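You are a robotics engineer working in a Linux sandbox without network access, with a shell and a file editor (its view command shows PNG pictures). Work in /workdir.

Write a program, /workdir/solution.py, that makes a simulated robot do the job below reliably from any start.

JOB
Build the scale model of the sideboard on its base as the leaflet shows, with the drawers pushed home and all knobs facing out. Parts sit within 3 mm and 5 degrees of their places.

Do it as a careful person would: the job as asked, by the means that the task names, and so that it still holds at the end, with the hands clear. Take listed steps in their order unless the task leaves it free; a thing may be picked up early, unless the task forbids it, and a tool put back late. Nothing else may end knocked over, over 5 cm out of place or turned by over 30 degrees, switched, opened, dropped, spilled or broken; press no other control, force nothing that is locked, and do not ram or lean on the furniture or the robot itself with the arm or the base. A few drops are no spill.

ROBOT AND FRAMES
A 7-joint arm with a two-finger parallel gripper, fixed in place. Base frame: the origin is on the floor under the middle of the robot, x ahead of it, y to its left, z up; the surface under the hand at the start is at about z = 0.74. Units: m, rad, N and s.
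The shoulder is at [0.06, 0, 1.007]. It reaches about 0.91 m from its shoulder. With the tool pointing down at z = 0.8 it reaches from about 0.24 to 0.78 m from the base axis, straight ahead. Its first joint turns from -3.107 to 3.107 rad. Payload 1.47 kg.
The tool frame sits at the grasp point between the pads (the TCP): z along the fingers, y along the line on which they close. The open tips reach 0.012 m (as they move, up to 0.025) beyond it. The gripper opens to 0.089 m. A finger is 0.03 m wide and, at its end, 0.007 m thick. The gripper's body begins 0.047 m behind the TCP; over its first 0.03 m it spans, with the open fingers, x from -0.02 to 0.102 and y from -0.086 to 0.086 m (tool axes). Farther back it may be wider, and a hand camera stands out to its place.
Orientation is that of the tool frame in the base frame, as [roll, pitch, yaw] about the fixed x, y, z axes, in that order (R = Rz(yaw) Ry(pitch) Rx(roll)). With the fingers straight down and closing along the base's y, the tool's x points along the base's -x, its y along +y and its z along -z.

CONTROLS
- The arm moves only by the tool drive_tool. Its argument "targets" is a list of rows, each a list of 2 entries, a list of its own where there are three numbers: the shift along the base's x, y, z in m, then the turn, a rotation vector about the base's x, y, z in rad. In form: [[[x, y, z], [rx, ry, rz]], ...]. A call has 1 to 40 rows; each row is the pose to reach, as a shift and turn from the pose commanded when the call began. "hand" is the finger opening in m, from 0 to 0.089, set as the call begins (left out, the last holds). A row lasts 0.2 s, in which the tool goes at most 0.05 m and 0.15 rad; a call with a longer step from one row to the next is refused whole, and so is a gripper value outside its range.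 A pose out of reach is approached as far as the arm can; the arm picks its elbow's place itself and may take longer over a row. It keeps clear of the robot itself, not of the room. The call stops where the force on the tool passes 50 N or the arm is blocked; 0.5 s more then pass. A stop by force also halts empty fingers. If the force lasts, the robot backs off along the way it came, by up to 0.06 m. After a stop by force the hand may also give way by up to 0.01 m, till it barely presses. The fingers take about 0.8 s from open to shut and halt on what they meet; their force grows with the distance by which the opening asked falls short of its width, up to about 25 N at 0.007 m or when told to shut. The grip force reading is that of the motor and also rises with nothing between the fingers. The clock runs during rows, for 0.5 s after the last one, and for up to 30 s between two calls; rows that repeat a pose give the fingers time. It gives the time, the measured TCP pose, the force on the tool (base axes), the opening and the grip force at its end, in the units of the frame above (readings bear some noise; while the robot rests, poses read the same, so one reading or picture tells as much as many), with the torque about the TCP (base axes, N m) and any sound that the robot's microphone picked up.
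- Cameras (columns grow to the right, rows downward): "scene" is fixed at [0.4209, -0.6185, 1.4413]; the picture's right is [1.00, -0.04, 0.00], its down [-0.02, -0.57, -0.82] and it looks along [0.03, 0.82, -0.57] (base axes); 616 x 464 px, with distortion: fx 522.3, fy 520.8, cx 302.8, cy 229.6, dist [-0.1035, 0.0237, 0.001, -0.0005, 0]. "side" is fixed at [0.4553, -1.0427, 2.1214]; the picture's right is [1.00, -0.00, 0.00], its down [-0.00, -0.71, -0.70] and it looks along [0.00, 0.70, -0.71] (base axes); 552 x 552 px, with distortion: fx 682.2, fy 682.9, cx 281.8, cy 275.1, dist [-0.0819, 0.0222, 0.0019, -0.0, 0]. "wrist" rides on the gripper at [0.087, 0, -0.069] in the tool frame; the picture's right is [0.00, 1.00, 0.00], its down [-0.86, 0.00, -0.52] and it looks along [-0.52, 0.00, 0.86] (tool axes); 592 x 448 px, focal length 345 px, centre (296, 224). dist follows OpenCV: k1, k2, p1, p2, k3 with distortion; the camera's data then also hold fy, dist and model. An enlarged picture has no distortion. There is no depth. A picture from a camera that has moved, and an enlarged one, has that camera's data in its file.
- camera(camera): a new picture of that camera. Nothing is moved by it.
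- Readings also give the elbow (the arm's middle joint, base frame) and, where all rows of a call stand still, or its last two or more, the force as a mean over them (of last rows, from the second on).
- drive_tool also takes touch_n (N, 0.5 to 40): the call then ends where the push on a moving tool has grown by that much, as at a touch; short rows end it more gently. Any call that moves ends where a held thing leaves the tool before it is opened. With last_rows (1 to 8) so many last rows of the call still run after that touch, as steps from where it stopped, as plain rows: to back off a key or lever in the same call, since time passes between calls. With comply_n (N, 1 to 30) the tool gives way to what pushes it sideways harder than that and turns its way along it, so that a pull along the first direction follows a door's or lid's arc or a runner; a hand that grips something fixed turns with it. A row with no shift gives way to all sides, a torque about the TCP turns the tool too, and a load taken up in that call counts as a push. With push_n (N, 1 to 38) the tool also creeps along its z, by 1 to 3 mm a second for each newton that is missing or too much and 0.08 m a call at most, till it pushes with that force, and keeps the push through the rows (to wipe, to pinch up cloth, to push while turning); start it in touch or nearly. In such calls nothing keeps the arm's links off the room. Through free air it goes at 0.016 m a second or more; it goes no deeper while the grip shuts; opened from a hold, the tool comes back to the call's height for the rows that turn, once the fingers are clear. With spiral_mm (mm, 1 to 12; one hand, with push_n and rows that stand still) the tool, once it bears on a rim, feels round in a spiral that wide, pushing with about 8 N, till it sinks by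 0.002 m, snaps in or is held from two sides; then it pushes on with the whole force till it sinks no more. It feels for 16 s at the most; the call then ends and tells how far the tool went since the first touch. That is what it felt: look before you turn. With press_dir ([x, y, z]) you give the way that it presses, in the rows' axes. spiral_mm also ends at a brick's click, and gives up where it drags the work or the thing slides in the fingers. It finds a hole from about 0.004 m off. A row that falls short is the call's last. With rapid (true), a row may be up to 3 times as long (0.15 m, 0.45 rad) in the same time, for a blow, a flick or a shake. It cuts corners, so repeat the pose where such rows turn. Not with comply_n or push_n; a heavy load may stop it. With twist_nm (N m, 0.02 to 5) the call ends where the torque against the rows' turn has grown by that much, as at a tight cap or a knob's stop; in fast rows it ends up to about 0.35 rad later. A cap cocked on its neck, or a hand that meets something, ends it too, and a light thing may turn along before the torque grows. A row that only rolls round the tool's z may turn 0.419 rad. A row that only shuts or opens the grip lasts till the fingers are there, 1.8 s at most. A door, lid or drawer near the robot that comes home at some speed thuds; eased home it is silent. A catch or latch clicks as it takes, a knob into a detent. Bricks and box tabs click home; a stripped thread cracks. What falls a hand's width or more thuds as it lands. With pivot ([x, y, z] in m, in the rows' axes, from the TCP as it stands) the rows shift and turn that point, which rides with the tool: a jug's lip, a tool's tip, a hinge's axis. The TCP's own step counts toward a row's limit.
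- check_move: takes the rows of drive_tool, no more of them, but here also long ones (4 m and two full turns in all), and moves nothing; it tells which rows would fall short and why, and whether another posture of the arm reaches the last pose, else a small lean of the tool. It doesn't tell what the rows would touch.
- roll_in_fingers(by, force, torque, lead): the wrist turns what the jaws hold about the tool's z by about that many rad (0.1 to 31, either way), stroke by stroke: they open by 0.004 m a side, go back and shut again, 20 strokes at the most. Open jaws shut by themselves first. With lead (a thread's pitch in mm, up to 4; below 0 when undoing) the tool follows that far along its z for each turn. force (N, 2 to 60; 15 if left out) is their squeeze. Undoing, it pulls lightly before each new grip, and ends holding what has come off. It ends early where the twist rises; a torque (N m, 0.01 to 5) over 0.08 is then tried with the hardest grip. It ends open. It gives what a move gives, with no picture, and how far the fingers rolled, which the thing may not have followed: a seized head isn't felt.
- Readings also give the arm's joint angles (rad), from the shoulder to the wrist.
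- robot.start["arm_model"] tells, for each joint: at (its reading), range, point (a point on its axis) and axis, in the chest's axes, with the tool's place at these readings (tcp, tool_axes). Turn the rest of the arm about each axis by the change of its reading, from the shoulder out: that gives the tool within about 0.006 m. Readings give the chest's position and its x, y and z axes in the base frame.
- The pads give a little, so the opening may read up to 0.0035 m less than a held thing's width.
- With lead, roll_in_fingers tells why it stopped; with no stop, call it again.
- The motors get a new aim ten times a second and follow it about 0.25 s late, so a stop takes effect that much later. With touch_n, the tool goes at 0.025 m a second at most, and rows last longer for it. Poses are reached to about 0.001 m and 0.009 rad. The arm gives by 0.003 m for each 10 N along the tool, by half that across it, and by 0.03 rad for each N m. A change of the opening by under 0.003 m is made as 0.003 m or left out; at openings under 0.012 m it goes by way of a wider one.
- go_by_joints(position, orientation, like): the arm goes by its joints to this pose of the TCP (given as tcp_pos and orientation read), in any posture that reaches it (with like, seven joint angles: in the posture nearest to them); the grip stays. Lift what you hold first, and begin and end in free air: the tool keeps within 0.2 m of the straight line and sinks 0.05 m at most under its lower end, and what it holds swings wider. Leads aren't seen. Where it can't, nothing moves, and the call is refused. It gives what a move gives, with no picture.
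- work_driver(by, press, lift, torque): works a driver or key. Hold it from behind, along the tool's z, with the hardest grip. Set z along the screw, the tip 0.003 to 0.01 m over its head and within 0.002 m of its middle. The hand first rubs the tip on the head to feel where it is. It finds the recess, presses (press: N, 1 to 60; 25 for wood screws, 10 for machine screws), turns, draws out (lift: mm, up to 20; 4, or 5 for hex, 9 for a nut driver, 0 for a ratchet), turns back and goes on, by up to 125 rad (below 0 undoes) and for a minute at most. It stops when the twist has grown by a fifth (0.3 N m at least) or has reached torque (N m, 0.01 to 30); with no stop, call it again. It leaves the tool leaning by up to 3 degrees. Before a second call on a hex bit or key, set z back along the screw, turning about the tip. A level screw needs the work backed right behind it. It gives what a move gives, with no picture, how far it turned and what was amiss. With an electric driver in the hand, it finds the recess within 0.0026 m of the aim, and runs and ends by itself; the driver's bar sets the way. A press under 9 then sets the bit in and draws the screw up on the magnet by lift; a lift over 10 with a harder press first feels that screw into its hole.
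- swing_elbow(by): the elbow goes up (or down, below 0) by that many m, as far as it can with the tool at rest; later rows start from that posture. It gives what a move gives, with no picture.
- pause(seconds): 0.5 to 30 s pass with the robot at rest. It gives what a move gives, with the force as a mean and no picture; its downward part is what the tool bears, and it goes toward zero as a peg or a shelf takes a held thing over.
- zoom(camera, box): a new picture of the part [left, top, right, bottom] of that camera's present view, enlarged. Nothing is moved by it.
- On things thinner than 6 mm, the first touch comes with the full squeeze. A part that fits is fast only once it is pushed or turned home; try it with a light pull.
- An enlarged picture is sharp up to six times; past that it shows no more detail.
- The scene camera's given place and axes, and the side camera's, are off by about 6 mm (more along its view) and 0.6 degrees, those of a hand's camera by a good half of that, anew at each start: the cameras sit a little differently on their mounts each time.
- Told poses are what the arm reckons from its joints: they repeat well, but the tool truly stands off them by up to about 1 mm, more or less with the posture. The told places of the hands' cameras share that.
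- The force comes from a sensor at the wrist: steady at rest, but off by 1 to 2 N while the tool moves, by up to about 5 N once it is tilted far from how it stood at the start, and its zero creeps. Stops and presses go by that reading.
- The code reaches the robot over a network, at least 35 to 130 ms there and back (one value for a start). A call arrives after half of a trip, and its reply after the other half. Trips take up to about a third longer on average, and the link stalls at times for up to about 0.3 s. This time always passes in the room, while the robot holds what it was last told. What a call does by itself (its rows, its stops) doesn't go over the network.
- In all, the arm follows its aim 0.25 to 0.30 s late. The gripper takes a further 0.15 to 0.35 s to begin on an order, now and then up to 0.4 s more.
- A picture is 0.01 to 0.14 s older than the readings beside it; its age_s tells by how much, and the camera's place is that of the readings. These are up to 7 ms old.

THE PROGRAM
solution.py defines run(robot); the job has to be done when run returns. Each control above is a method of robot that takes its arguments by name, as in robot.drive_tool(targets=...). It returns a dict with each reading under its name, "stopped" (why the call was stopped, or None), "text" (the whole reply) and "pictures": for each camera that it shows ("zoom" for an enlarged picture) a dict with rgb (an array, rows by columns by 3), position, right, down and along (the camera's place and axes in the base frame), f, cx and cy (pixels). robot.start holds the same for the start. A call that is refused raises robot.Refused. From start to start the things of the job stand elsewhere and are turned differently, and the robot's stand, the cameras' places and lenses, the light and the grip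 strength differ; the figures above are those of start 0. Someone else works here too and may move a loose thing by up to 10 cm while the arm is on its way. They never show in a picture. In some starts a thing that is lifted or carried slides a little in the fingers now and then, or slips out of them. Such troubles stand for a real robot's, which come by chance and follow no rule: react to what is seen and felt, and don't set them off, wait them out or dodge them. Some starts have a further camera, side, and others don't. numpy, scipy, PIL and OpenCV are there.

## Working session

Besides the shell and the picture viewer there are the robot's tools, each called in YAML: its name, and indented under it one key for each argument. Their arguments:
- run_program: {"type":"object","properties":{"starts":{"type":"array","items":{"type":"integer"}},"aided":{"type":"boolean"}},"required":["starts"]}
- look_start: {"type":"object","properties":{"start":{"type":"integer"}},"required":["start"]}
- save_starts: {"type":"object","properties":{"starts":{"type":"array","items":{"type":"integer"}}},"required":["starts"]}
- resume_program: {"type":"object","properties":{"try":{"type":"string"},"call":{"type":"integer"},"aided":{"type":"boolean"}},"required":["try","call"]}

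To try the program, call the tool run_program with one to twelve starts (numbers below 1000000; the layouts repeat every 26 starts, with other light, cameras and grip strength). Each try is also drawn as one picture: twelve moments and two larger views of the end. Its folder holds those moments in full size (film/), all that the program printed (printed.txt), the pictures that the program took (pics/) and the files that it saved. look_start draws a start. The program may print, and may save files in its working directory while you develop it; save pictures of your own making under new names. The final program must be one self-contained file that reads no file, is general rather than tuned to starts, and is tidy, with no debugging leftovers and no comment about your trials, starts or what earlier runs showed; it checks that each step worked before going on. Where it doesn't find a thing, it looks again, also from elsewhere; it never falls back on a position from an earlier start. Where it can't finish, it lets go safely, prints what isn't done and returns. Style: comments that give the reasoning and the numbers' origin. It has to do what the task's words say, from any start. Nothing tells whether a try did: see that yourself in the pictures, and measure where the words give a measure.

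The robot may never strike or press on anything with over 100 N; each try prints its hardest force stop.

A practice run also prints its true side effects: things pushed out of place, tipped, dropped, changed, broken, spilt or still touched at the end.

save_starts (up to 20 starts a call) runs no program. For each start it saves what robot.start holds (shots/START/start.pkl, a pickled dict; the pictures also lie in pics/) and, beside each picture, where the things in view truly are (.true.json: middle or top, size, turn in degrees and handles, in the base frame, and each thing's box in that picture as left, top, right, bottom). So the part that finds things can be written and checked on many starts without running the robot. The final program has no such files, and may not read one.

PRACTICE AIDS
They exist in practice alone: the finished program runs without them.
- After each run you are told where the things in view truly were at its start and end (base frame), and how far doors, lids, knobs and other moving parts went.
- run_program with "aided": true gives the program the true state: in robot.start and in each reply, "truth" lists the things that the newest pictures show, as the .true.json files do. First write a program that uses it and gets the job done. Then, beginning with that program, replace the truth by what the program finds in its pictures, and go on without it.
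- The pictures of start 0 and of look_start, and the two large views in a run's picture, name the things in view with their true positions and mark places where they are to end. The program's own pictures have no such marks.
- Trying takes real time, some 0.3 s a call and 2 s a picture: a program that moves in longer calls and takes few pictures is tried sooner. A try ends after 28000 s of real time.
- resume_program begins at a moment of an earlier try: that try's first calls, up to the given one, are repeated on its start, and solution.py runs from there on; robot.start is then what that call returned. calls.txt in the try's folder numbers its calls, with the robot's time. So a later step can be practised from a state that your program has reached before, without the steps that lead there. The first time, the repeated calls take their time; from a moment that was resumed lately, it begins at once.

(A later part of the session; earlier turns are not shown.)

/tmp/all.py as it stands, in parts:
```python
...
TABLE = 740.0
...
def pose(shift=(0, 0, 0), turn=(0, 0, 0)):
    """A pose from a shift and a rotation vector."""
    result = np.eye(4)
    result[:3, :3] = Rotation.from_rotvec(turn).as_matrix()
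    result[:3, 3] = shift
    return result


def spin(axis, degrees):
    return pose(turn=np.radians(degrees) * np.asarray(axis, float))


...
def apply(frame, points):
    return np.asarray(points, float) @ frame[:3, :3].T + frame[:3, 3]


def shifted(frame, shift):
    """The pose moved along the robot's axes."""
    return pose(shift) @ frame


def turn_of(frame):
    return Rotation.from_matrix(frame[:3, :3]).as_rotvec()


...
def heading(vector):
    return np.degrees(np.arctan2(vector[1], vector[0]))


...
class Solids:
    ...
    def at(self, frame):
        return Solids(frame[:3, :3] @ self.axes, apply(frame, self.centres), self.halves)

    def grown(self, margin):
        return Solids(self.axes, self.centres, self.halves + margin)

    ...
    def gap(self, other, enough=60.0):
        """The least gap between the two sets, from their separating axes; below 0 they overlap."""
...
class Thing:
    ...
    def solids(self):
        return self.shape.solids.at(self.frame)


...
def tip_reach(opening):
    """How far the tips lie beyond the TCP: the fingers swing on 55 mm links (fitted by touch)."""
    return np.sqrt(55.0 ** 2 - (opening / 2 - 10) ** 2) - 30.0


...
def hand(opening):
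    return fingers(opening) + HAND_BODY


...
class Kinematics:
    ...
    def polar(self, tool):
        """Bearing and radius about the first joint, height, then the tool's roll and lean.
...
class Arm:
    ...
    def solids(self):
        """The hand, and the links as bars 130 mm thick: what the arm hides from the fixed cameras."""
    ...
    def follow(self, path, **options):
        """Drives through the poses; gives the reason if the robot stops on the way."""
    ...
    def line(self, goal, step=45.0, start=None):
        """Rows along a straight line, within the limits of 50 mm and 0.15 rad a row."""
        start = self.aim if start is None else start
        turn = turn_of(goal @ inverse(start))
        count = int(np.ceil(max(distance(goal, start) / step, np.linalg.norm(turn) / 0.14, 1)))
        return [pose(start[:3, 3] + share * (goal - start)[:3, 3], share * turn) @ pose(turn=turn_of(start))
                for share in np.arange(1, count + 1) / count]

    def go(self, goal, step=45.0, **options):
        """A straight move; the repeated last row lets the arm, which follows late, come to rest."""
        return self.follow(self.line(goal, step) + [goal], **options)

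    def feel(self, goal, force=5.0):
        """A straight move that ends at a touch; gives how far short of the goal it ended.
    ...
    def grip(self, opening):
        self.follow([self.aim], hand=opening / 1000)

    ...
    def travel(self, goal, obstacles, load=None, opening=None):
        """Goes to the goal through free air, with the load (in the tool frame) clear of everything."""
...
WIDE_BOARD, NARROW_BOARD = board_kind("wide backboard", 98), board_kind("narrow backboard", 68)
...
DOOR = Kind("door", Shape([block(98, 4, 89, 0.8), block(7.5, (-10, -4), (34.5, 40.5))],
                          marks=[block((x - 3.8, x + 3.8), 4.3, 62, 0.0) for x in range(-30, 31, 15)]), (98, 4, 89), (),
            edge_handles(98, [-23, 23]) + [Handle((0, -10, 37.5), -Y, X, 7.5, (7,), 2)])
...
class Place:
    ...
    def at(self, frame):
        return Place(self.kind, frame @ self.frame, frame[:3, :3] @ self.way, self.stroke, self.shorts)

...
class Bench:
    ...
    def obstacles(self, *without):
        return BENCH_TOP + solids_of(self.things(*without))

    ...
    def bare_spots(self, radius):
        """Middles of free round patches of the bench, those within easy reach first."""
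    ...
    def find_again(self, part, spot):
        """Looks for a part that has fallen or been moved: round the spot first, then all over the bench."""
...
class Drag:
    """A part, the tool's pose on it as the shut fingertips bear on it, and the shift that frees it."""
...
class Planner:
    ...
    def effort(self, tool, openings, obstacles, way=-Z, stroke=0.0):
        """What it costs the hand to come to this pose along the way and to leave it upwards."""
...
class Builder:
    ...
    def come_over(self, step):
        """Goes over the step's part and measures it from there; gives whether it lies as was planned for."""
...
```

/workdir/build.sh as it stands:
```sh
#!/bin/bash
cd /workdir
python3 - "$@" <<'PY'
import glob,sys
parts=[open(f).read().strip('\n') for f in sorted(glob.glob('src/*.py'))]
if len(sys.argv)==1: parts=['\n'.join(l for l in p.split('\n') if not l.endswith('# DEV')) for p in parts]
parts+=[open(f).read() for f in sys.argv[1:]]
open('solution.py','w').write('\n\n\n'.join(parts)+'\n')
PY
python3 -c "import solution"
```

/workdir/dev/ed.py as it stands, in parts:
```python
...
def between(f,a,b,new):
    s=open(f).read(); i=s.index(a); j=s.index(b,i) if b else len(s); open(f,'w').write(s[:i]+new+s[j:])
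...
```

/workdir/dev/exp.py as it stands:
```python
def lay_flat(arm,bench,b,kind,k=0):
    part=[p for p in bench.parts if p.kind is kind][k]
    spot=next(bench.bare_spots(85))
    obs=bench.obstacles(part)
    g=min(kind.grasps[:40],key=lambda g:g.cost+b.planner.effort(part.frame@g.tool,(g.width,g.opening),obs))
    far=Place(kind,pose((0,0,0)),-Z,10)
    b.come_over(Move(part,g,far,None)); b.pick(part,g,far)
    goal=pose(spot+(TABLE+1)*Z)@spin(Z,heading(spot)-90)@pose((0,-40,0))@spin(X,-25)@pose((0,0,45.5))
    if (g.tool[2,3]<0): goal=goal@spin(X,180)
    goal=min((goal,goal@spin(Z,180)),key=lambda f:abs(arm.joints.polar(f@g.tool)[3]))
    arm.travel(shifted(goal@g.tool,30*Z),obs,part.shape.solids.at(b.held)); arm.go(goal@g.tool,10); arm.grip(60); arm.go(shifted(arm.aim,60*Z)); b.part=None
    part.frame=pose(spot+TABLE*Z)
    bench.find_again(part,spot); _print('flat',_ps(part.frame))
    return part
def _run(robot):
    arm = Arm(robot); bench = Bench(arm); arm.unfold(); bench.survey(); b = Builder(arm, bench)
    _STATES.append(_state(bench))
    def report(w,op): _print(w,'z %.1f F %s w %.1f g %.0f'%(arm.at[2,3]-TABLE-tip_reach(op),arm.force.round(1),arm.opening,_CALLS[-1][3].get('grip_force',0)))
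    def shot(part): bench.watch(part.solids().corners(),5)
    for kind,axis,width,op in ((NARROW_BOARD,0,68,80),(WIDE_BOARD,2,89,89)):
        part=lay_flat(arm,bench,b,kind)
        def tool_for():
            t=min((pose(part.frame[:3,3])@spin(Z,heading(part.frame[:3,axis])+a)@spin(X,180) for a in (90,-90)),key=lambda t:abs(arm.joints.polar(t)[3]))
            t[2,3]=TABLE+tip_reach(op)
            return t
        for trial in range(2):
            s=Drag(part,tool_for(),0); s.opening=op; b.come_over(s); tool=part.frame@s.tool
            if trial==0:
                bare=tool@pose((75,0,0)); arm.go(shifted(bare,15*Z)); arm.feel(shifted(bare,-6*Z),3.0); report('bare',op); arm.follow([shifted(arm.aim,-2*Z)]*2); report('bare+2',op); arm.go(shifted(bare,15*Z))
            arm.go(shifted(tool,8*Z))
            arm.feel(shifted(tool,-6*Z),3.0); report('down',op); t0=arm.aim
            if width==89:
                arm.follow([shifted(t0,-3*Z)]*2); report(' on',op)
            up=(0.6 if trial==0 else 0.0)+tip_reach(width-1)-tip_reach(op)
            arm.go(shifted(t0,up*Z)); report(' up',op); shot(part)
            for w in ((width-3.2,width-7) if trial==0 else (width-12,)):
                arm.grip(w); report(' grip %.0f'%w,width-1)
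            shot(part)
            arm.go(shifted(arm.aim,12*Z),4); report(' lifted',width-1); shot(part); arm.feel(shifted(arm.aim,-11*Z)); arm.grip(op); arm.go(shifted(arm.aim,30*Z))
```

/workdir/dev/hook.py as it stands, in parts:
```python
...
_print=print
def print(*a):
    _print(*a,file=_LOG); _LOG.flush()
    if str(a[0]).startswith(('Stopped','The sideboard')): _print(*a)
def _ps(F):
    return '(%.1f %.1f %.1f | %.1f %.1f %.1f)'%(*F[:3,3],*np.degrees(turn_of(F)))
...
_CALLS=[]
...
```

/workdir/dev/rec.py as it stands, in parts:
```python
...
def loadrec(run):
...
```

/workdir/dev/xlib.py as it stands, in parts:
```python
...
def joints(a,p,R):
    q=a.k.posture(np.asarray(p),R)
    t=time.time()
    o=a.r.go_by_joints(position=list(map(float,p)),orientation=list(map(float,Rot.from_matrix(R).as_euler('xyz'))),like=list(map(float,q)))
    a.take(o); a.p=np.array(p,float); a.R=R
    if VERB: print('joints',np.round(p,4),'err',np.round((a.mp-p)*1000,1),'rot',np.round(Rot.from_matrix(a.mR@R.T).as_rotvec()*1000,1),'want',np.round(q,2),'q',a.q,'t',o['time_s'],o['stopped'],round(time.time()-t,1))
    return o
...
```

View /workdir/v/a.png

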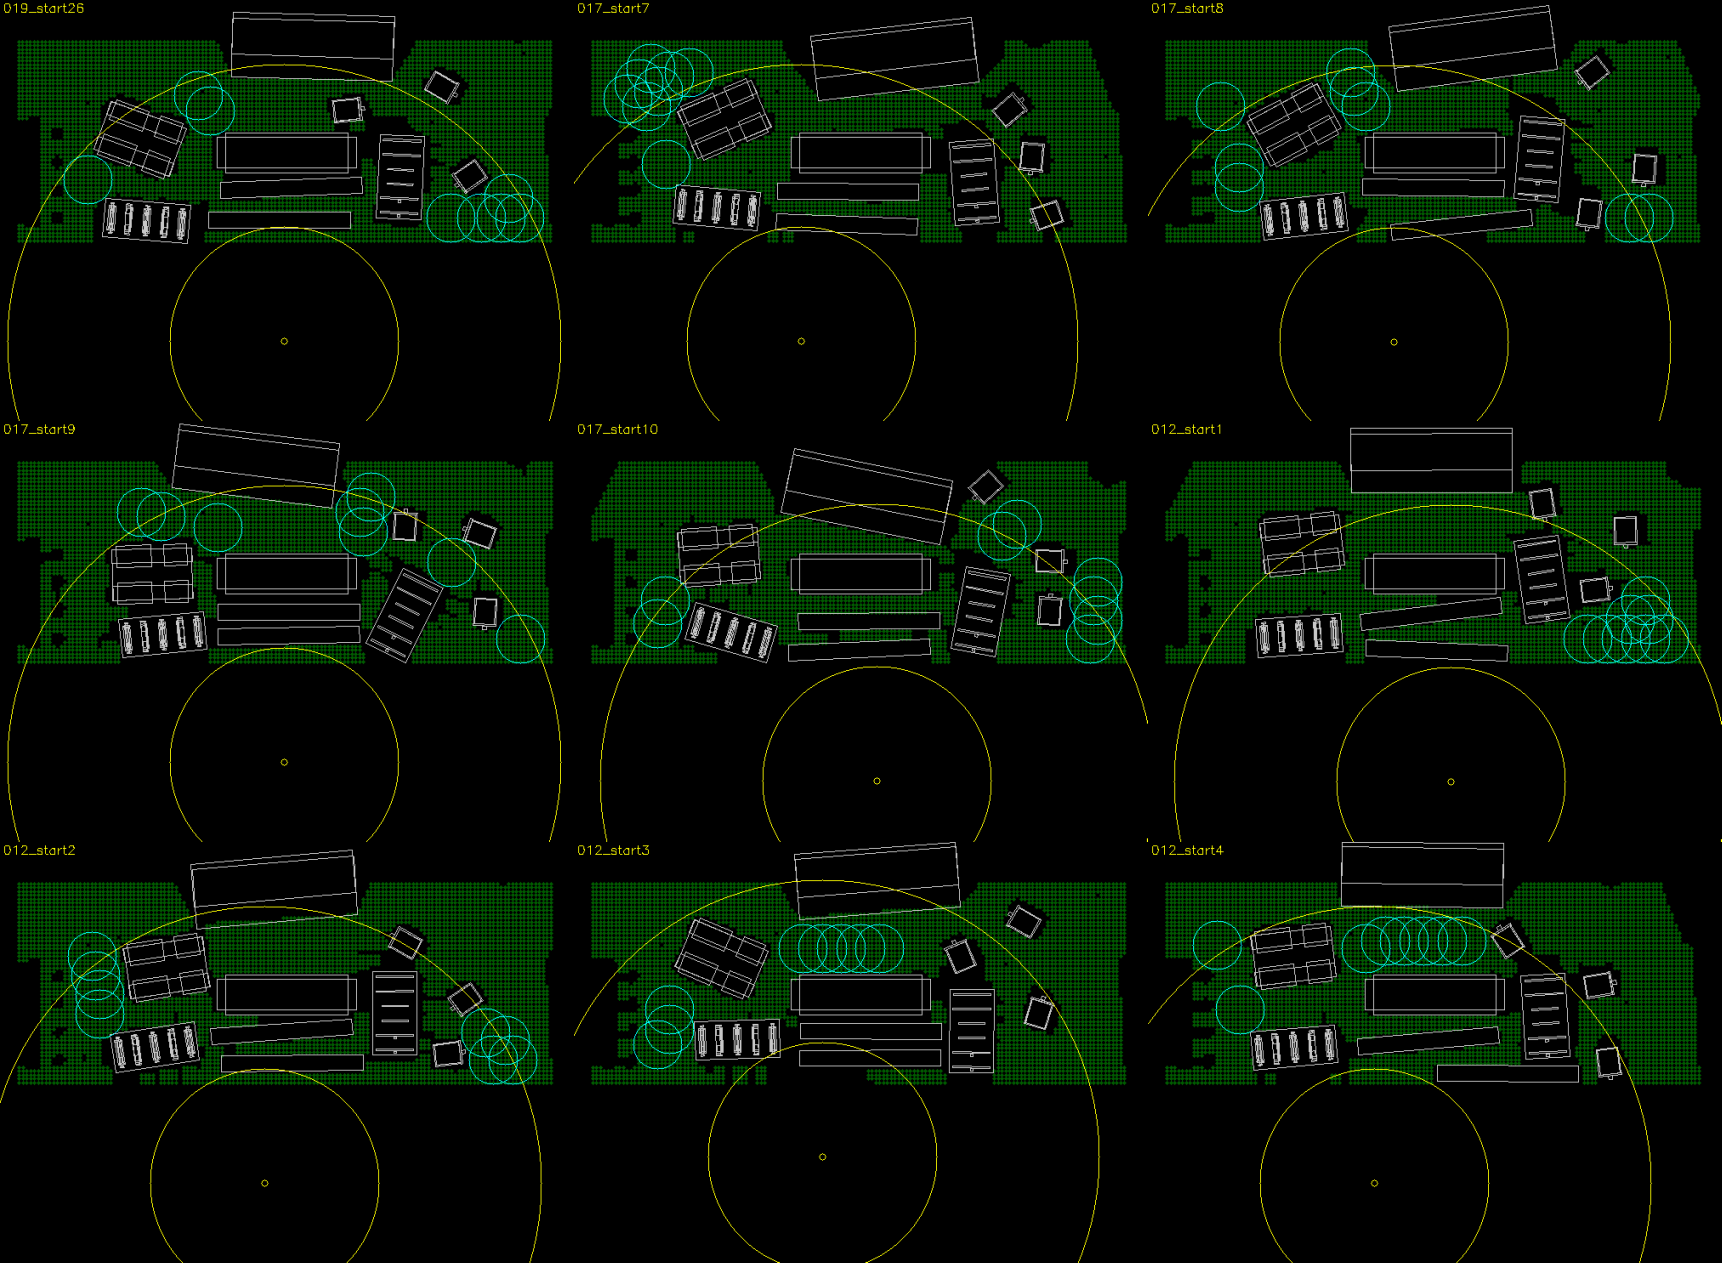

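```bash
cd /workdir; python3 - <<'EOF'
from dev.ed import *
sub('dev/exp.py',"spot=next(bench.bare_spots(85))","spot=apply(bench.base.frame,(450,-160,0) if kind is WIDE_BOARD else (-200,115,0))*(1,1,0)")
sub('dev/exp.py',"spin(Z,heading(spot)-90)@pose((0,-40,0))","pose(turn=turn_of(bench.base.frame))@pose((0,-40,0))")
EOF
./build.sh dev/hook.py dev/exp.py
```

```text
(no output)
```

run_program:
  starts: [26]

```text
start 26: the program ran to its end; ended at 148 s after 60 calls; force stops 0; side effects: model back is still touched; picture: runs/020_start26/film.png
truly, at the start (base frame, m): model end middle [-0.001, 0.512, 0.8], turned -50.0 degrees; model divider middle [-0.03, 0.547, 0.8], turned -50.0 degrees; model divider middle [0.029, 0.476, 0.8], turned -50.0 degrees; model divider middle [0.089, 0.406, 0.8], turned -50.0 degrees; model end middle [0.059, 0.441, 0.8], turned 130.0 degrees; wide model shelf middle [0.105, 0.662, 0.761], turned -65.0 degrees; wide model backboard middle [0.622, 0.127, 0.793], turned -47.0 degrees; narrow model shelf middle [0.151, 0.563, 0.761], turned -65.0 degrees; narrow model backboard middle [0.566, 0.076, 0.793], turned -47.0 degrees; narrow model shelf middle [0.238, 0.603, 0.761], turned -65.0 degrees; narrow model backboard middle [0.594, 0.101, 0.793], turned -47.0 degrees; wide model shelf middle [0.192, 0.702, 0.761], turned -65.0 degrees; wide model backboard middle [0.65, 0.153, 0.793], turned -47.0 degrees; model drawer middle [0.705, -0.038, 0.76], turned -101.0 degrees; model drawer middle [0.824, 0.173, 0.76], turned 14.0 degrees; model drawer middle [0.609, 0.307, 0.76], turned 51.0 degrees
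truly, at the end (base frame, m): model end middle [-0.001, 0.512, 0.8], turned -50.0 degrees; model divider middle [-0.03, 0.547, 0.8], turned -50.0 degrees; model divider middle [0.029, 0.476, 0.8], turned -50.0 degrees; model divider middle [0.089, 0.406, 0.8], turned -50.0 degrees; model end middle [0.059, 0.441, 0.8], turned 130.0 degrees; wide model shelf middle [0.105, 0.662, 0.761], turned -65.0 degrees; wide model backboard middle [0.622, 0.127, 0.793], turned -48.0 degrees; narrow model shelf middle [0.151, 0.563, 0.761], turned -65.0 degrees; narrow model backboard middle [0.566, 0.076, 0.793], turned -48.0 degrees; narrow model shelf middle [0.238, 0.603, 0.761], turned -65.0 degrees; narrow model backboard middle [0.594, 0.102, 0.812], turned -48.0 degrees; wide model shelf middle [0.192, 0.702, 0.761], turned -65.0 degrees; wide model backboard middle [0.65, 0.153, 0.793], turned -48.0 degrees; model drawer middle [0.705, -0.038, 0.76], turned -101.0 degrees; model drawer middle [0.824, 0.173, 0.76], turned 14.0 degrees; model drawer middle [0.609, 0.307, 0.76], turned 51.0 degrees
^^^^^^^^^^^^^^^^^^^^^^^^^^^^^^^^^^^^^^^^^^^^^^^^^^^^^^^^^^^^
  File "solution.py", line 898, in travel
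    stopped = self.follow(self.free_route(goal, body, obstacles), **options)
                          ~~~~~~~~~~~~~~~^^^^^^^^^^^^^^^^^^^^^^^
  File "solution.py", line 887, in free_route
    raise Trouble("there is no free way for the hand")
<run_path>.Trouble: there is no free way for the hand

end t=148 cpu=48
```

```bash
cd /workdir; python3 - <<'EOF'
from dev.ed import *
between('dev/exp.py',"    goal=pose(spot+","    arm.travel(shifted(goal","""    goals=[pose(spot+(TABLE+1)*Z)@pose(turn=turn_of(bench.base.frame))@spin(Z,yaw)@pose((0,-40,0))@spin(X,-25)@pose((0,0,45.5))@t for yaw in (0,90,180,270) for t in (np.eye(4),spin(Z,180))]
    if (g.tool[2,3]<0): goals=[f@spin(X,180) for f in goals]
    goal=min(goals,key=lambda f:b.planner.effort(f@g.tool,(4,60),obs.grown(0))+abs(arm.joints.polar(f@g.tool)[3])/300+100*(hand(60).at(shifted(f@g.tool,30*Z)).gap(obs)<25))
    _print(_ps(goal),arm.joints.polar(goal@g.tool).round(),hand(60).at(shifted(goal@g.tool,30*Z)).gap(obs),part.shape.solids.at(shifted(goal,30*Z)).gap(obs),part.shape.solids.at(arm.aim@b.held).gap(obs))
""")
EOF
./build.sh dev/hook.py dev/exp.py
```

```text
(no output)
```

run_program:
  starts: [26]

```text
start 26: the program ran to its end; ended at 226 s after 92 calls; force stops 0; side effects: none; picture: runs/021_start26/film.png
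truly, at the start (base frame, m): model end middle [-0.001, 0.512, 0.8], turned -50.0 degrees; model divider middle [-0.03, 0.547, 0.8], turned -50.0 degrees; model divider middle [0.029, 0.476, 0.8], turned -50.0 degrees; model divider middle [0.089, 0.406, 0.8], turned -50.0 degrees; model end middle [0.059, 0.441, 0.8], turned 130.0 degrees; wide model shelf middle [0.105, 0.662, 0.761], turned -65.0 degrees; wide model backboard middle [0.622, 0.127, 0.793], turned -47.0 degrees; narrow model shelf middle [0.151, 0.563, 0.761], turned -65.0 degrees; narrow model backboard middle [0.566, 0.076, 0.793], turned -47.0 degrees; narrow model shelf middle [0.238, 0.603, 0.761], turned -65.0 degrees; narrow model backboard middle [0.594, 0.101, 0.793], turned -47.0 degrees; wide model shelf middle [0.192, 0.702, 0.761], turned -65.0 degrees; wide model backboard middle [0.65, 0.153, 0.793], turned -47.0 degrees; model drawer middle [0.705, -0.038, 0.76], turned -101.0 degrees; model drawer middle [0.824, 0.173, 0.76], turned 14.0 degrees; model drawer middle [0.609, 0.307, 0.76], turned 51.0 degrees
truly, at the end (base frame, m): model end middle [-0.001, 0.512, 0.8], turned -50.0 degrees; model divider middle [-0.03, 0.547, 0.8], turned -50.0 degrees; model divider middle [0.029, 0.476, 0.8], turned -50.0 degrees; model divider middle [0.089, 0.406, 0.8], turned -50.0 degrees; model end middle [0.059, 0.441, 0.8], turned 130.0 degrees; wide model shelf middle [0.105, 0.662, 0.761], turned -65.0 degrees; wide model backboard middle [0.622, 0.127, 0.793], turned -47.0 degrees; narrow model shelf middle [0.15, 0.563, 0.761], turned -65.0 degrees; narrow model backboard middle [0.566, 0.076, 0.793], turned -47.0 degrees; narrow model shelf middle [0.22, 0.613, 0.761], turned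 -56.0 degrees; narrow model backboard middle [0.357, 0.57, 0.742], turned -138.0 degrees; wide model shelf middle [0.192, 0.702, 0.761], turned -65.0 degrees; wide model backboard middle [0.65, 0.153, 0.793], turned -47.0 degrees; model drawer middle [0.705, -0.038, 0.76], turned -101.0 degrees; model drawer middle [0.824, 0.173, 0.76], turned 14.0 degrees; model drawer middle [0.609, 0.307, 0.76], turned 51.0 degrees
(337.8 581.1 782.2 | 23.6 9.8 44.3) [ 63. 637. 830. -18.  24.  -8.] 49.38991310330951 28.277752782550728 2.9092597853606623
flat (352.4 567.8 743.0 | -40.6 101.9 -103.5)
bare z 9.6 F [ 0.  -0.1  0.6] w 79.4 g 0
bare+2 z 9.4 F [ 0.1 -0.7  2.8] w 80.1 g 1
down z -0.9 F [-0.3 -0.4  1.1] w 79.4 g 0
 up z 3.5 F [ 0.   0.2 -0.1] w 79.4 g 0
^
  File "solution.py", line 2027, in _run
    arm.grip(w); report(' grip %.0f'%w,width-1)
    ~~~~~~~~^^^
  File "solution.py", line 827, in grip
    self.follow([self.aim], hand=opening / 1000)
    ~~~~~~~~~~~^^^^^^^^^^^^^^^^^^^^^^^^^^^^^^^^^
  File "solution.py", line 788, in follow
    raise Trouble("the part slipped out of the fingers")
<run_path>.Trouble: the part slipped out of the fingers

end t=226 cpu=78
```

```bash
cd /workdir; tail -22 runs/021_start26/log.txt | cut -c1-220 | head -12; python3 - <<'EOF'
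from dev.rec import *
V,rec,R=loadrec('021_start26'); print(len(V))
for c in R['calls'][-6:]: print(c[0],c[1],str(c[2])[:200],c[3].get('stopped'),c[3].get('gripper_width'),c[3].get('tcp_pos'),c[3].get('contact_force'))
EOF
python3 -m dev.rec 021_start26 -3 -2 -1
```

```text
    #11 recognise refine NARROW_BOARD pics [37, 38, 39] score 0.05 shown 370 d=(0.1 -0.1 -0.3 | 0.1 0.1 0.0)
  recognised [(0.05, 371, [353.0, 566.0, 740.0]), (0.86, 510, [352.0, 568.0, 742.0]), (0.86, 508, [352.0, 568.0, 742.0]), (0.86, 506, [352.0, 568.0, 742.0])]
  search_near pics [30, 31, 32, 33, 34, 35, 36, 37, 38, 39] True (352.4 567.8 743.0 | -40.6 101.9 -103.5) cpu=78
    #12 come_over locate NARROW_BOARD pics [40] score 0.70 shown 55 d=(-1.0 0.2 -0.3 | -0.4 -0.2 0.0)
    #13 come_over locate NARROW_BOARD pics [40] score 1.00 shown 44 d=(0.3 1.7 0.4 | 0.1 -0.1 0.7)
      call 84 t=218 drive_tool stopped: stopped in row 5: the force on the tool changed by as much as was asked; the commanded pose now lies on the row's line, as far along as the tool got F=[0.0, -0.1, 0.6] w=79.4
      call 88 t=223 drive_tool stopped: stopped in row 8: the force on the tool changed by as much as was asked; the commanded pose now lies on the row's line, as far along as the tool got F=[-0.3, -0.4, 1.1] w=79.4
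      call 92 t=226 drive_tool stopped: stopped in row 1: the held thing left the tool; the commanded pose is now the measured one F=[0.2, 0.0, -0.4] w=64.8
Traceback (most recent call last):
  File "solution.py", line 1981, in run
    try: _run(_R[0])
         ~~~~^^^^^^^
43
87 drive_tool {'targets': [[[0.02540392009420651, -0.02758417652041419, -0.0034363640212174006], [4.647449530183187e-17, 1.0721348525822638e-16, -8.592603817411598e-17]], [[0.050807840188413084, -0.0551683530408284 None 0.0794 [0.353, 0.5664, 0.7621] [0.1, -0.3, -0.2]
88 drive_tool {'targets': [[[0.0, 0.0, -0.0013999999999999772], [4.647449530183187e-17, 1.0721348525822638e-16, -8.592603817411598e-17]], [[0.0, 0.0, -0.0027999999999999544], [4.647449530183187e-17, 1.0721348525822 stopped in row 8: the force on the tool changed by as much as was asked; the commanded pose now lies on the row's line, as far along as the tool got 0.0794 [0.3531, 0.5668, 0.7549] [-0.3, -0.4, 1.1]
89 drive_tool {'targets': [[[0.0, 0.0, 0.004229031076287924], [4.690817617082607e-17, 1.0634612352023798e-16, -8.592603817411598e-17]], [[0.0, 0.0, 0.004229031076287924], [5.779611808358121e-19, -6.71527622259768e- None 0.0794 [0.3529, 0.5667, 0.7593] [0.0, 0.2, -0.1]
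90 zoom {'camera': 'scene', 'box': [160, 225, 262, 302]} None None None None
91 zoom {'camera': 'side', 'box': [260, 164, 352, 256]} None None None None
92 drive_tool {'targets': [[[0.0, 0.0, 0.0], [5.779611808358121e-19, -6.71527622259768e-19, -5.049256307470879e-17]]], 'hand': 0.0648} stopped in row 1: the held thing left the tool; the commanded pose is now the measured one 0.0648 [0.3533, 0.5674, 0.7626] [0.2, 0.0, -0.4]
```

View /workdir/v/a.png

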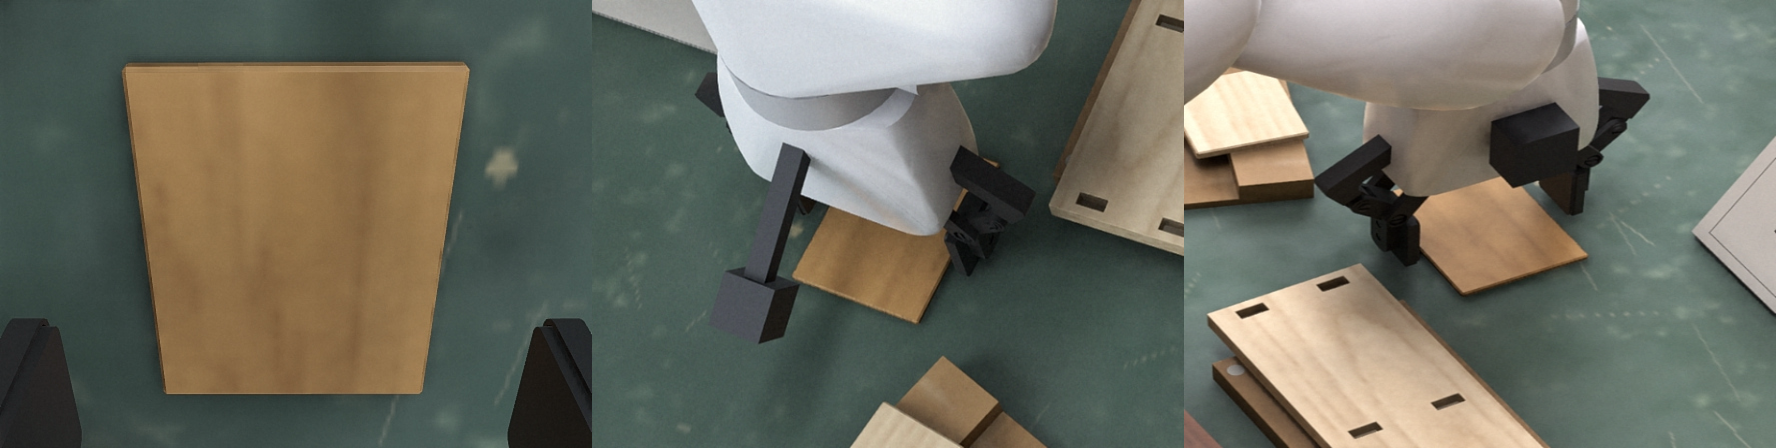

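```bash
cd /workdir; python3 - <<'EOF'
from dev.rec import *
for run in ('017_start8','021_start26'):
    V,rec,R=loadrec(run)
    prev=None
    for c in R['calls']:
        if 'tcp_pos' not in c[3]: continue
        if c[1]=='drive_tool' and 'hand' in c[2] and len(c[2]['targets'])==1 and prev:
            print(c[0],'w %.1f->%.1f (%.0f) z %.1f dz %.1f F %s'%(prev['gripper_width']*1e3,c[3]['gripper_width']*1e3,c[2]['hand']*1e3,prev['tcp_pos'][2]*1e3,(c[3]['tcp_pos'][2]-prev['tcp_pos'][2])*1e3,c[3]['contact_force']),end=' | ')
        prev=c[3]
    print()
print(R['calls'][-1][3]['text'])
print(R['calls'][-4][3]['text'])
EOF
grep -l "bare\|straight" runs/*/printed.txt; cat runs/016_start31/printed.txt | head -40
```

```text
59 w 21.6->9.9 (0) z 847.7 dz 0.1 F [-0.1, 0.0, -0.3] | 71 w 9.9->17.2 (17) z 864.7 dz -0.1 F [-0.1, -0.2, -0.5] | 81 w 22.0->9.9 (0) z 847.1 dz 0.1 F [0.0, -0.3, -0.5] | 96 w 9.9->17.2 (17) z 864.5 dz 0.0 F [-0.3, 0.0, -0.5] | 106 w 22.0->9.9 (0) z 847.8 dz 0.0 F [-0.3, -0.1, -0.5] | 124 w 9.9->16.7 (17) z 864.7 dz -0.1 F [0.0, 0.2, -0.5] | 134 w 22.0->9.9 (0) z 848.0 dz 0.1 F [-0.1, 0.1, -0.6] | 149 w 9.9->16.7 (17) z 865.1 dz 0.0 F [-0.3, 0.2, -0.6] | 159 w 22.0->9.9 (0) z 847.2 dz 0.0 F [-0.2, 0.2, -0.4] | 171 w 9.9->16.7 (17) z 864.3 dz -0.1 F [-0.1, 0.3, -0.3] | 181 w 68.0->56.1 (44) z 775.9 dz 0.3 F [-0.3, 0.2, -0.1] | 193 w 56.1->62.7 (63) z 831.9 dz 0.0 F [-0.2, 0.4, -0.4] | 203 w 67.5->56.1 (44) z 776.0 dz 0.3 F [0.0, 0.3, -0.1] | 215 w 56.1->62.7 (63) z 832.1 dz 0.0 F [-0.1, 0.2, -0.6] | 225 w 67.5->56.1 (44) z 775.2 dz 1.0 F [-0.1, 0.1, 0.1] | 237 w 56.1->62.7 (63) z 832.6 dz 0.0 F [-0.2, 0.0, -0.5] | 247 w 67.5->56.1 (44) z 775.7 dz 0.2 F [0.0, 0.0, -0.1] | 259 w 56.1->62.7 (63) z 831.7 dz 0.0 F [0.3, 0.2, -0.5] | 270 w 15.6->4.0 (0) z 845.1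 dz -0.2 F [0.1, 0.2, -0.1] | 283 w 4.0->12.1 (12) z 869.5 dz 0.0 F [0.4, 0.2, -0.2] | 294 w 16.1->4.0 (0) z 845.8 dz 0.1 F [0.2, 0.2, -0.3] | 307 w 4.0->12.1 (12) z 870.0 dz 0.0 F [0.2, 0.3, -0.1] | 318 w 16.1->4.0 (0) z 846.1 dz -0.2 F [0.2, 0.1, 0.0] | 331 w 4.0->12.1 (12) z 869.7 dz 0.0 F [0.2, 0.1, -0.2] | 342 w 16.1->4.0 (0) z 845.1 dz 0.1 F [0.5, 0.3, 0.2] | 355 w 4.0->12.1 (12) z 869.2 dz 0.0 F [0.2, 0.1, -0.1] | 365 w 16.7->4.8 (0) z 793.8 dz -0.1 F [0.1, 0.0, -0.1] | 377 w 4.8->12.1 (12) z 826.7 dz 0.0 F [0.0, 0.1, -0.4] | 392 w 17.2->4.8 (0) z 796.9 dz 0.0 F [0.0, 0.1, -0.5] | 405 w 4.8->12.1 (12) z 796.7 dz -0.1 F [0.1, 0.1, -0.5] | 411 w 16.7->4.8 (0) z 792.8 dz 0.1 F [0.0, 0.1, -0.4] | 423 w 4.8->12.1 (12) z 826.4 dz -0.1 F [0.1, -0.2, -0.6] | 436 w 15.2->2.9 (0) z 788.8 dz 0.1 F [0.6, -0.2, -1.0] | 452 w 2.9->12.1 (12) z 788.8 dz 0.0 F [-0.5, -1.1, -0.4] | 458 w 16.7->4.8 (0) z 792.8 dz 0.1 F [-0.2, -0.4, -0.6] | 470 w 4.8->12.1 (12) z 874.0 dz 0.4 F [-0.4, -0.5, -0.4] | 480 w 16.1->4.0 (0) z 845.6 dz 0.0 F [-0.3, -0.4, -0.6] | 495 w 4.0->12.1 (12) z 869.8 dz -0.1 F [-0.1, -0.4, -0.4] | 505 w 16.1->4.0 (0) z 845.3 dz 0.0 F [-0.2, -0.1, -0.2] | 517 w 4.0->12.1 (12) z 869.2 dz 0.0 F [0.1, -0.2, -0.3] | 529 w 53.9->41.6 (30) z 766.1 dz 0.0 F [-0.2, -0.4, 0.0] | 541 w 41.6->48.4 (49) z 888.5 dz 0.0 F [0.0, -0.4, -0.2] | 562 w 53.9->41.6 (30) z 770.1 dz 0.0 F [0.2, -0.7, 0.0] | 575 w 41.6->48.4 (49) z 897.9 dz -0.4 F [-0.4, -0.5, 0.0] | 
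59 w 16.4->3.8 (0) z 845.0 dz 0.1 F [0.0, 0.0, 0.0] | 63 w 3.8->59.5 (60) z 830.3 dz -0.1 F [0.4, 0.1, -0.1] | 92 w 79.4->64.8 (65) z 759.3 dz 3.3 F [0.2, 0.0, -0.4] | 
time_s: 225.9
tcp_pos: [0.3533, 0.5674, 0.7626]
orientation: [3.124, -0.005, 2.313]
contact_force: [0.2, 0.0, -0.4]
mean force: [-0.43, -0.6, 2.45]
moment: [0.0, 0.03, 0.01]
gripper_width: 0.0648
grip_force: 0.0
joint angles: [1.096, 0.806, -0.003, 1.475, 0.002, 0.843, -1.22]
elbow: [0.1728, 0.2201, 1.172]
joints allow a turn about the tool's z of: [4.712, -2.269]
chest position: [-0.0, 0.0001, 1.0071]
chest axes: [[1.0, 0.0, 0.0], [0.0, 1.0, 0.0], [0.0, 0.0, 1.0]]
stopped in row 1: the held thing left the tool; the commanded pose is now the measured one
time_s: 223.9
tcp_pos: [0.3529, 0.5667, 0.7593]
orientation: [3.129, 0.0, 2.314]
contact_force: [0.0, 0.2, -0.1]
moment: [-0.03, 0.01, 0.01]
gripper_width: 0.0794
grip_force: 0.1
joint angles: [1.1, 0.815, -0.005, 1.468, 0.0, 0.85, -1.218]
elbow: [0.1729, 0.222, 1.17]
joints allow a turn about the tool's z of: [4.712, -2.269]
chest position: [-0.0, 0.0001, 1.0071]
chest axes: [[1.0, 0.0, 0.0], [0.0, 1.0, 0.0], [0.0, 0.0, 1.0]]
runs/015_start31/printed.txt
runs/016_start31/printed.txt
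runs/021_start26/printed.txt
flat (621.2 -88.4 741.7 | 65.8 -74.5 -74.5)
straight z -2.7 F [-0.2  0.   0.7] w 89.3
 on z -2.8 F [-0.2  0.   2.2] w 89.3
 on z -3.5 F [-1.4  0.1  5.3] w 89.3
 back z -2.7 F [-0.3  0.1  0.3] w 89.3
 84 z 0.7 F [0.  0.  1.2] w 84.3
 80 z 2.3 F [-0.5 -0.3  3.9] w 80.4
 lifted z 12.0 F [ 0.1  0.  -0.4] w 79.5
flat (618.5 -88.3 741.7 | 72.4 64.2 64.2)
straight z -2.9 F [ 0.5 -0.1  0.6] w 89.3
 on z -3.1 F [ 0.1 -0.1  2.4] w 89.3
 on z -3.5 F [-0.9  0.1  5.2] w 89.3
 back z -2.5 F [0.7 0.1 0.3] w 89.3
 84 z 1.5 F [ 0.9 -0.2  5.6] w 83.7
 80 z 4.1 F [-0.6  0.2  1.9] w 75.9
 lifted z 14.9 F [ 0.  -0.1  0. ] w 79.5
flat (613.7 -87.8 741.7 | 72.4 64.2 64.2)
end t=244 cpu=62
```

```bash
cd /workdir; python3 - <<'EOF'
from dev.ed import *
between('dev/exp.py',"    for kind,axis,width,op in",None,'''    def raw(path,**o):
        try: arm.follow(path,**o)
        except Trouble as t: _print('   LEFT')
        _print('   mean',_CALLS[-1][3].get('mean force'),end='')
    for kind,axis,width,op,trials in ((NARROW_BOARD,0,68,73,((1.5,64,0),(2.3,64,0),(3.0,64,0),(2.3,50,0),(0,64,3),(0,56,8))),(WIDE_BOARD,2,89,89,((0.3,85.5,0),(1.2,85.5,0),(1.2,75,0),(0,85,3),(0,80,8)))):
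        part=lay_flat(arm,bench,b,kind)
        def tool_for():
            t=min((pose(part.frame[:3,3])@spin(Z,heading(part.frame[:3,axis])+a)@spin(X,180) for a in (90,-90)),key=lambda t:abs(arm.joints.polar(t)[3]))
            t[2,3]=TABLE+tip_reach(op)
            return t
        for up,w,push in trials:
            s=Drag(part,tool_for(),0); s.opening=op; b.come_over(s); tool=part.frame@s.tool
            arm.go(shifted(tool,6*Z))
            arm.feel(shifted(tool,-6*Z),3.0); report('%s down'%((up,w,push),),op); t0=arm.aim
            if up: arm.go(shifted(t0,up*Z))
            raw([arm.aim]*(6 if push else 1),hand=w/1000,**(dict(push_n=push) if push else {})); arm.aim=arm.at; report(' grip',width-1)
            shot(part)
            if arm.opening>width-2:
                raw(arm.line(shifted(arm.aim,12*Z),4)); report(' lifted',width-1); shot(part); raw(arm.line(shifted(arm.aim,-11*Z),4))
            arm.grip(op); arm.go(shifted(arm.aim,30*Z))
''')
sub('dev/exp.py',"z %.1f F %s w %.1f g %.0f'%(arm.at[2,3]-TABLE-tip_reach(op),arm.force.round(1),","z %.1f F %s w %.1f g %.0f'%(arm.at[2,3]-TABLE-tip_reach(op),arm.force[2].round(1),")
EOF
./build.sh dev/hook.py dev/exp.py
```

```text
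(no output)
```

run_program:
  starts: [26]

```text
start 26: the program ran to its end; ended at 424 s after 240 calls; force stops 0; side effects: none; picture: runs/022_start26/film.png
truly, at the start (base frame, m): model end middle [-0.001, 0.512, 0.8], turned -50.0 degrees; model divider middle [-0.03, 0.547, 0.8], turned -50.0 degrees; model divider middle [0.029, 0.476, 0.8], turned -50.0 degrees; model divider middle [0.089, 0.406, 0.8], turned -50.0 degrees; model end middle [0.059, 0.441, 0.8], turned 130.0 degrees; wide model shelf middle [0.105, 0.662, 0.761], turned -65.0 degrees; wide model backboard middle [0.622, 0.127, 0.793], turned -47.0 degrees; narrow model shelf middle [0.151, 0.563, 0.761], turned -65.0 degrees; narrow model backboard middle [0.566, 0.076, 0.793], turned -47.0 degrees; narrow model shelf middle [0.238, 0.603, 0.761], turned -65.0 degrees; narrow model backboard middle [0.594, 0.101, 0.793], turned -47.0 degrees; wide model shelf middle [0.192, 0.702, 0.761], turned -65.0 degrees; wide model backboard middle [0.65, 0.153, 0.793], turned -47.0 degrees; model drawer middle [0.705, -0.038, 0.76], turned -101.0 degrees; model drawer middle [0.824, 0.173, 0.76], turned 14.0 degrees; model drawer middle [0.609, 0.307, 0.76], turned 51.0 degrees
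truly, at the end (base frame, m): model end middle [-0.001, 0.512, 0.8], turned -50.0 degrees; model divider middle [-0.03, 0.547, 0.8], turned -50.0 degrees; model divider middle [0.029, 0.476, 0.8], turned -50.0 degrees; model divider middle [0.089, 0.406, 0.8], turned -50.0 degrees; model end middle [0.059, 0.441, 0.8], turned 130.0 degrees; wide model shelf middle [0.105, 0.662, 0.761], turned -65.0 degrees; wide model backboard middle [0.622, 0.127, 0.793], turned -47.0 degrees; narrow model shelf middle [0.151, 0.563, 0.761], turned -65.0 degrees; narrow model backboard middle [0.566, 0.076, 0.793], turned -47.0 degrees; narrow model shelf middle [0.238, 0.603, 0.761], turned -65.0 degrees; narrow model backboard middle [0.355, 0.573, 0.742], turned -135.0 degrees; wide model shelf middle [0.192, 0.702, 0.761], turned -65.0 degrees; wide model backboard middle [0.635, -0.078, 0.742], turned 133.0 degrees; model drawer middle [0.722, -0.04, 0.76], turned -97.0 degrees; model drawer middle [0.824, 0.173, 0.76], turned 14.0 degrees; model drawer middle [0.609, 0.307, 0.76], turned 51.0 degrees
(337.7 581.0 782.2 | 23.6 9.8 44.3) [ 63. 637. 830. -18.  24.  -8.] 54.965874347656325 28.47524747338087 3.2230933576585326
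flat (350.0 569.8 742.9 | -42.6 99.7 -101.3)
(1.5, 64, 0) down z -1.0 F 0.8 w 72.8 g 1
   mean [0.09, -0.03, 0.39] grip z -0.8 F 0.4 w 67.5 g 19
   mean None lifted z 11.1 F -0.3 w 67.5 g 18
   mean None(2.3, 64, 0) down z -1.1 F 0.6 w 72.8 g 0
   mean [0.04, 0.01, -0.01] grip z -0.5 F 0.1 w 67.5 g 19
   mean None lifted z 11.8 F -0.4 w 67.5 g 18
   mean None(3.0, 64, 0) down z -1.0 F 0.5 w 72.8 g 0
   mean [-0.29, -0.5, 3.08] grip z 2.7 F 3.0 w 64.4 g 1
(2.3, 50, 0) down z -1.1 F 0.3 w 72.4 g 0
   mean [0.08, -0.07, 0.2] grip z -0.5 F 0.5 w 67.5 g 27
   mean None lifted z 12.3 F 0.1 w 67.5 g 28
   mean None(0, 64, 3) down z -1.1 F 0.9 w 72.8 g 1
   mean [-0.13, -0.35, 3.21] grip z -0.9 F 2.5 w 67.5 g 18
   mean None lifted z 9.6 F -0.3 w 67.5 g 18
   mean None(0, 56, 8) down z -1.2 F 0.8 w 72.8 g 0
   mean [-0.94, -1.8, 8.21] grip z -0.8 F 8.9 w 67.5 g 28
   mean None lifted z 5.3 F -0.5 w 67.5 g 28
   mean None(632.8 -72.8 782.2 | 23.7 -9.8 -44.2) [ -9. 564. 830. -36.  20. -15.] 60.0 12.201609743300999 2.843096875602475
flat (623.2 -84.0 742.2 | 42.7 100.2 100.3)
(0.3, 85.5, 0) down z 0.4 F 1.0 w 89.2 g 1
   LEFT
   mean [-0.69, 0.0, 4.56] grip z 5.8 F -0.3 w 86.1 g 0
(1.2, 85.5, 0) down z 0.3 F 0.1 w 89.2 g 0
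   mean [-0.66, -0.18, 3.24] grip z 6.6 F 8.8 w 76.6 g 3
(1.2, 75, 0) down z 0.3 F 0.3 w 89.2 g 0
   LEFT
   mean [-0.73, -0.02, 6.15] grip z 8.1 F -0.1 w 74.9 g 0
(0, 85, 3) down z 0.4 F 0.3 w 88.9 g 0
   LEFT
   mean [-1.18, -0.42, 4.66] grip z 2.9 F 2.4 w 85.1 g 2
(0, 80, 8) down z -0.0 F -0.3 w 89.2 g 1
   mean [-1.41, 0.59, 8.22] grip z -0.6 F 8.7 w 89.2 g 26
   mean None lifted z 5.8 F -0.5 w 89.2 g 26
   mean Noneend t=424 cpu=115
```

```bash
cd /workdir; python3 -m dev.rec 022_start26 -7 -6 -5 -4 -2 -1
```

```text
(no output)
```

View /workdir/v/a.png

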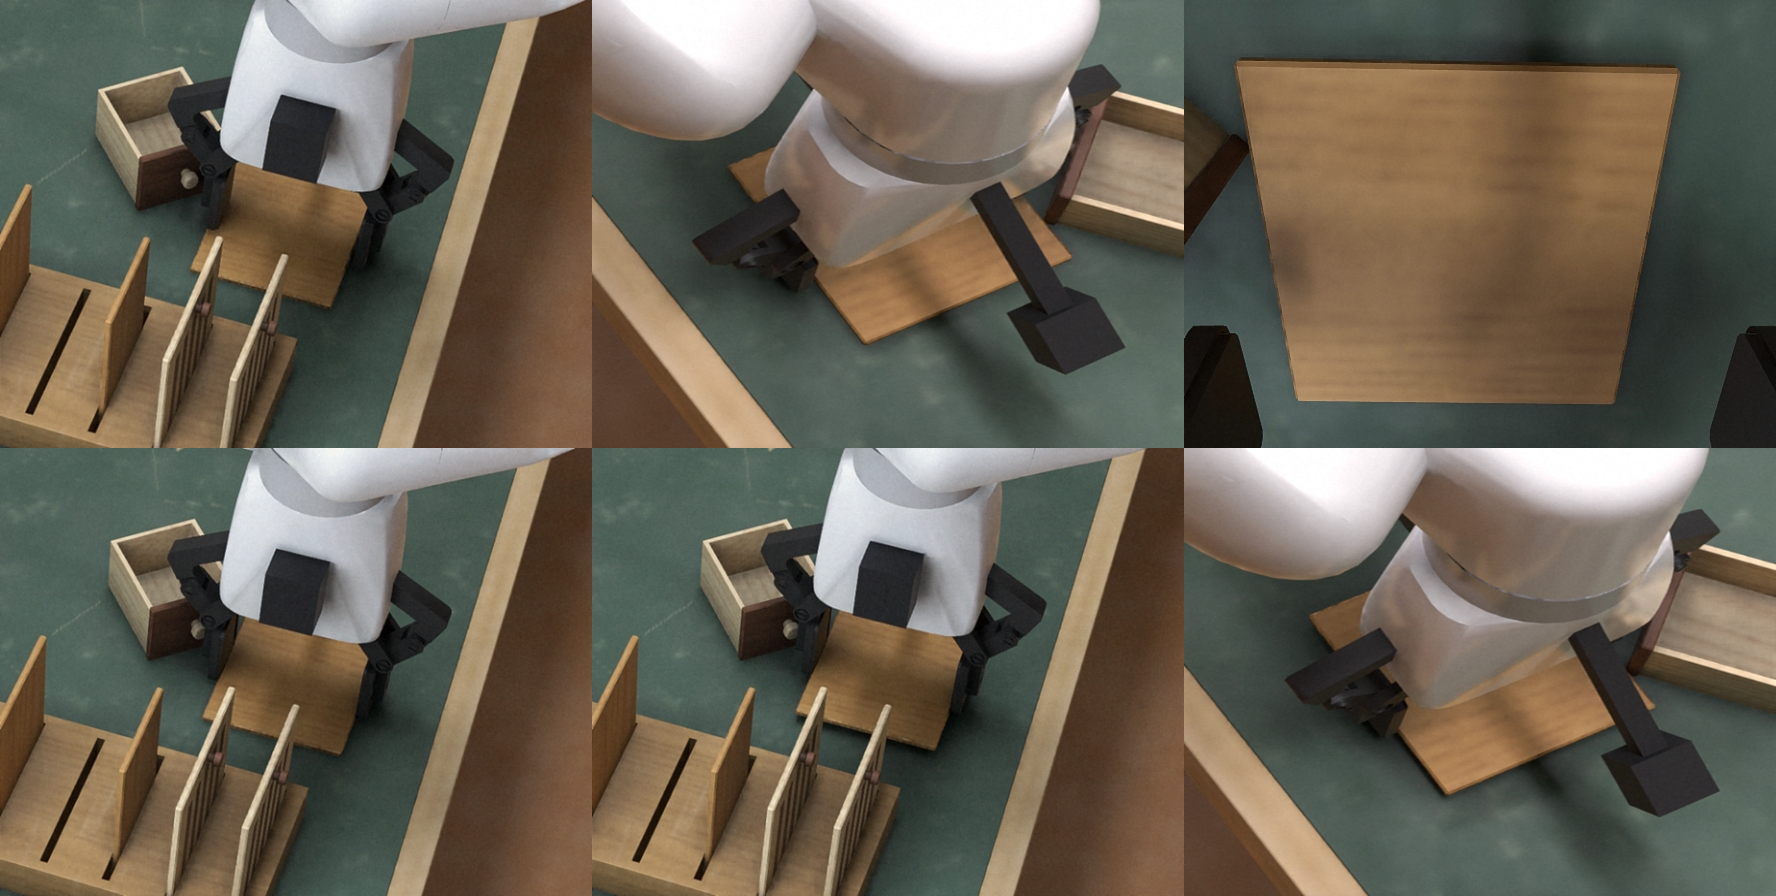

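```bash
cd /workdir; python3 - <<'EOF'
from dev.ed import *
between('dev/exp.py',"    for kind,axis,width,op,trials",None,'''    for kind,axis,width,op,trials in ((WIDE_BOARD,2,89,89,((0,0,12),(0.8,0,12),(-1.5,0,12),(0,30,12),(0.8,30,12),(0,45,12),(0.8,45,12),(-0.8,45,20),(0,-45,8))),(DOOR,2,89,89,((0,0,12),(0.8,0,12),(0,30,12),(0,45,12),(-0.8,45,12)))):
        part=lay_flat(arm,bench,b,kind)
        def tool_for(pitch):
            t=min((pose(part.frame[:3,3])@spin(Z,heading(part.frame[:3,axis])+a)@spin(X,180) for a in (90,-90)),key=lambda t:abs(arm.joints.polar(t)[3]))@spin(Y,pitch)
            low=apply(t,[(x,0,tip_reach(op)) for x in (-15,15)]); low=low[low[:,2]<low[:,2].min()+0.1].mean(0)
            return shifted(t,np.r_[part.frame[:2,3],TABLE]-low)
        for dy,pitch,push in trials:
            t=tool_for(pitch)
            if b.planner.effort(shifted(t,8*Z),(89,),bench.obstacles(part))==np.inf: pitch=-pitch; t=tool_for(pitch)
            if b.planner.effort(shifted(t,8*Z),(89,),bench.obstacles(part))==np.inf: _print('skip',pitch); continue
            s=Drag(part,t,0); s.opening=op
            try: b.come_over(s)
            except Trouble: bench.find_again(part,part.frame[:3,3]); s=Drag(part,tool_for(pitch),0); s.opening=op; b.come_over(s)
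            tool=part.frame@s.tool@pose((0,dy,0))
            arm.go(shifted(tool,12*Z))
            arm.feel(shifted(tool,-6*Z),3.0); z0=(arm.at-tool)[2,3]
            raw([arm.aim]*6,push_n=push,press_dir=[0,0,-1]); arm.aim=arm.at; z1=(arm.at-tool)[2,3]; w1=arm.opening
            raw([arm.aim]*6,hand=0.077,push_n=push,press_dir=[0,0,-1]); arm.aim=arm.at
            _print((dy,pitch,push),'z %.1f %.1f %.1f w %.1f %.1f'%(z0,z1,(arm.at-tool)[2,3],w1,arm.opening),end=' ')
            if arm.opening>width-2:
                raw(arm.line(shifted(arm.aim,20*Z),4)); _print('lifted %.1f'%arm.opening,end=''); shot(part); arm.feel(shifted(arm.aim,-20*Z),3)
            _print()
            raw([arm.aim],hand=0.089); raw(arm.line(shifted(arm.aim,30*Z),10))
''')
sub('dev/exp.py',"        _print('   mean',_CALLS[-1][3].get('mean force'),end='')\n","")
sub('dev/exp.py',"_print('   LEFT')","_print('LEFT',end=' ')")
sub('dev/exp.py',"(450,-160,0) if","(440,-175,0) if")
sub('dev/exp.py',"(-200,115,0)","(-170,120,0)")
EOF
./build.sh dev/hook.py dev/exp.py
```

```text
(no output)
```

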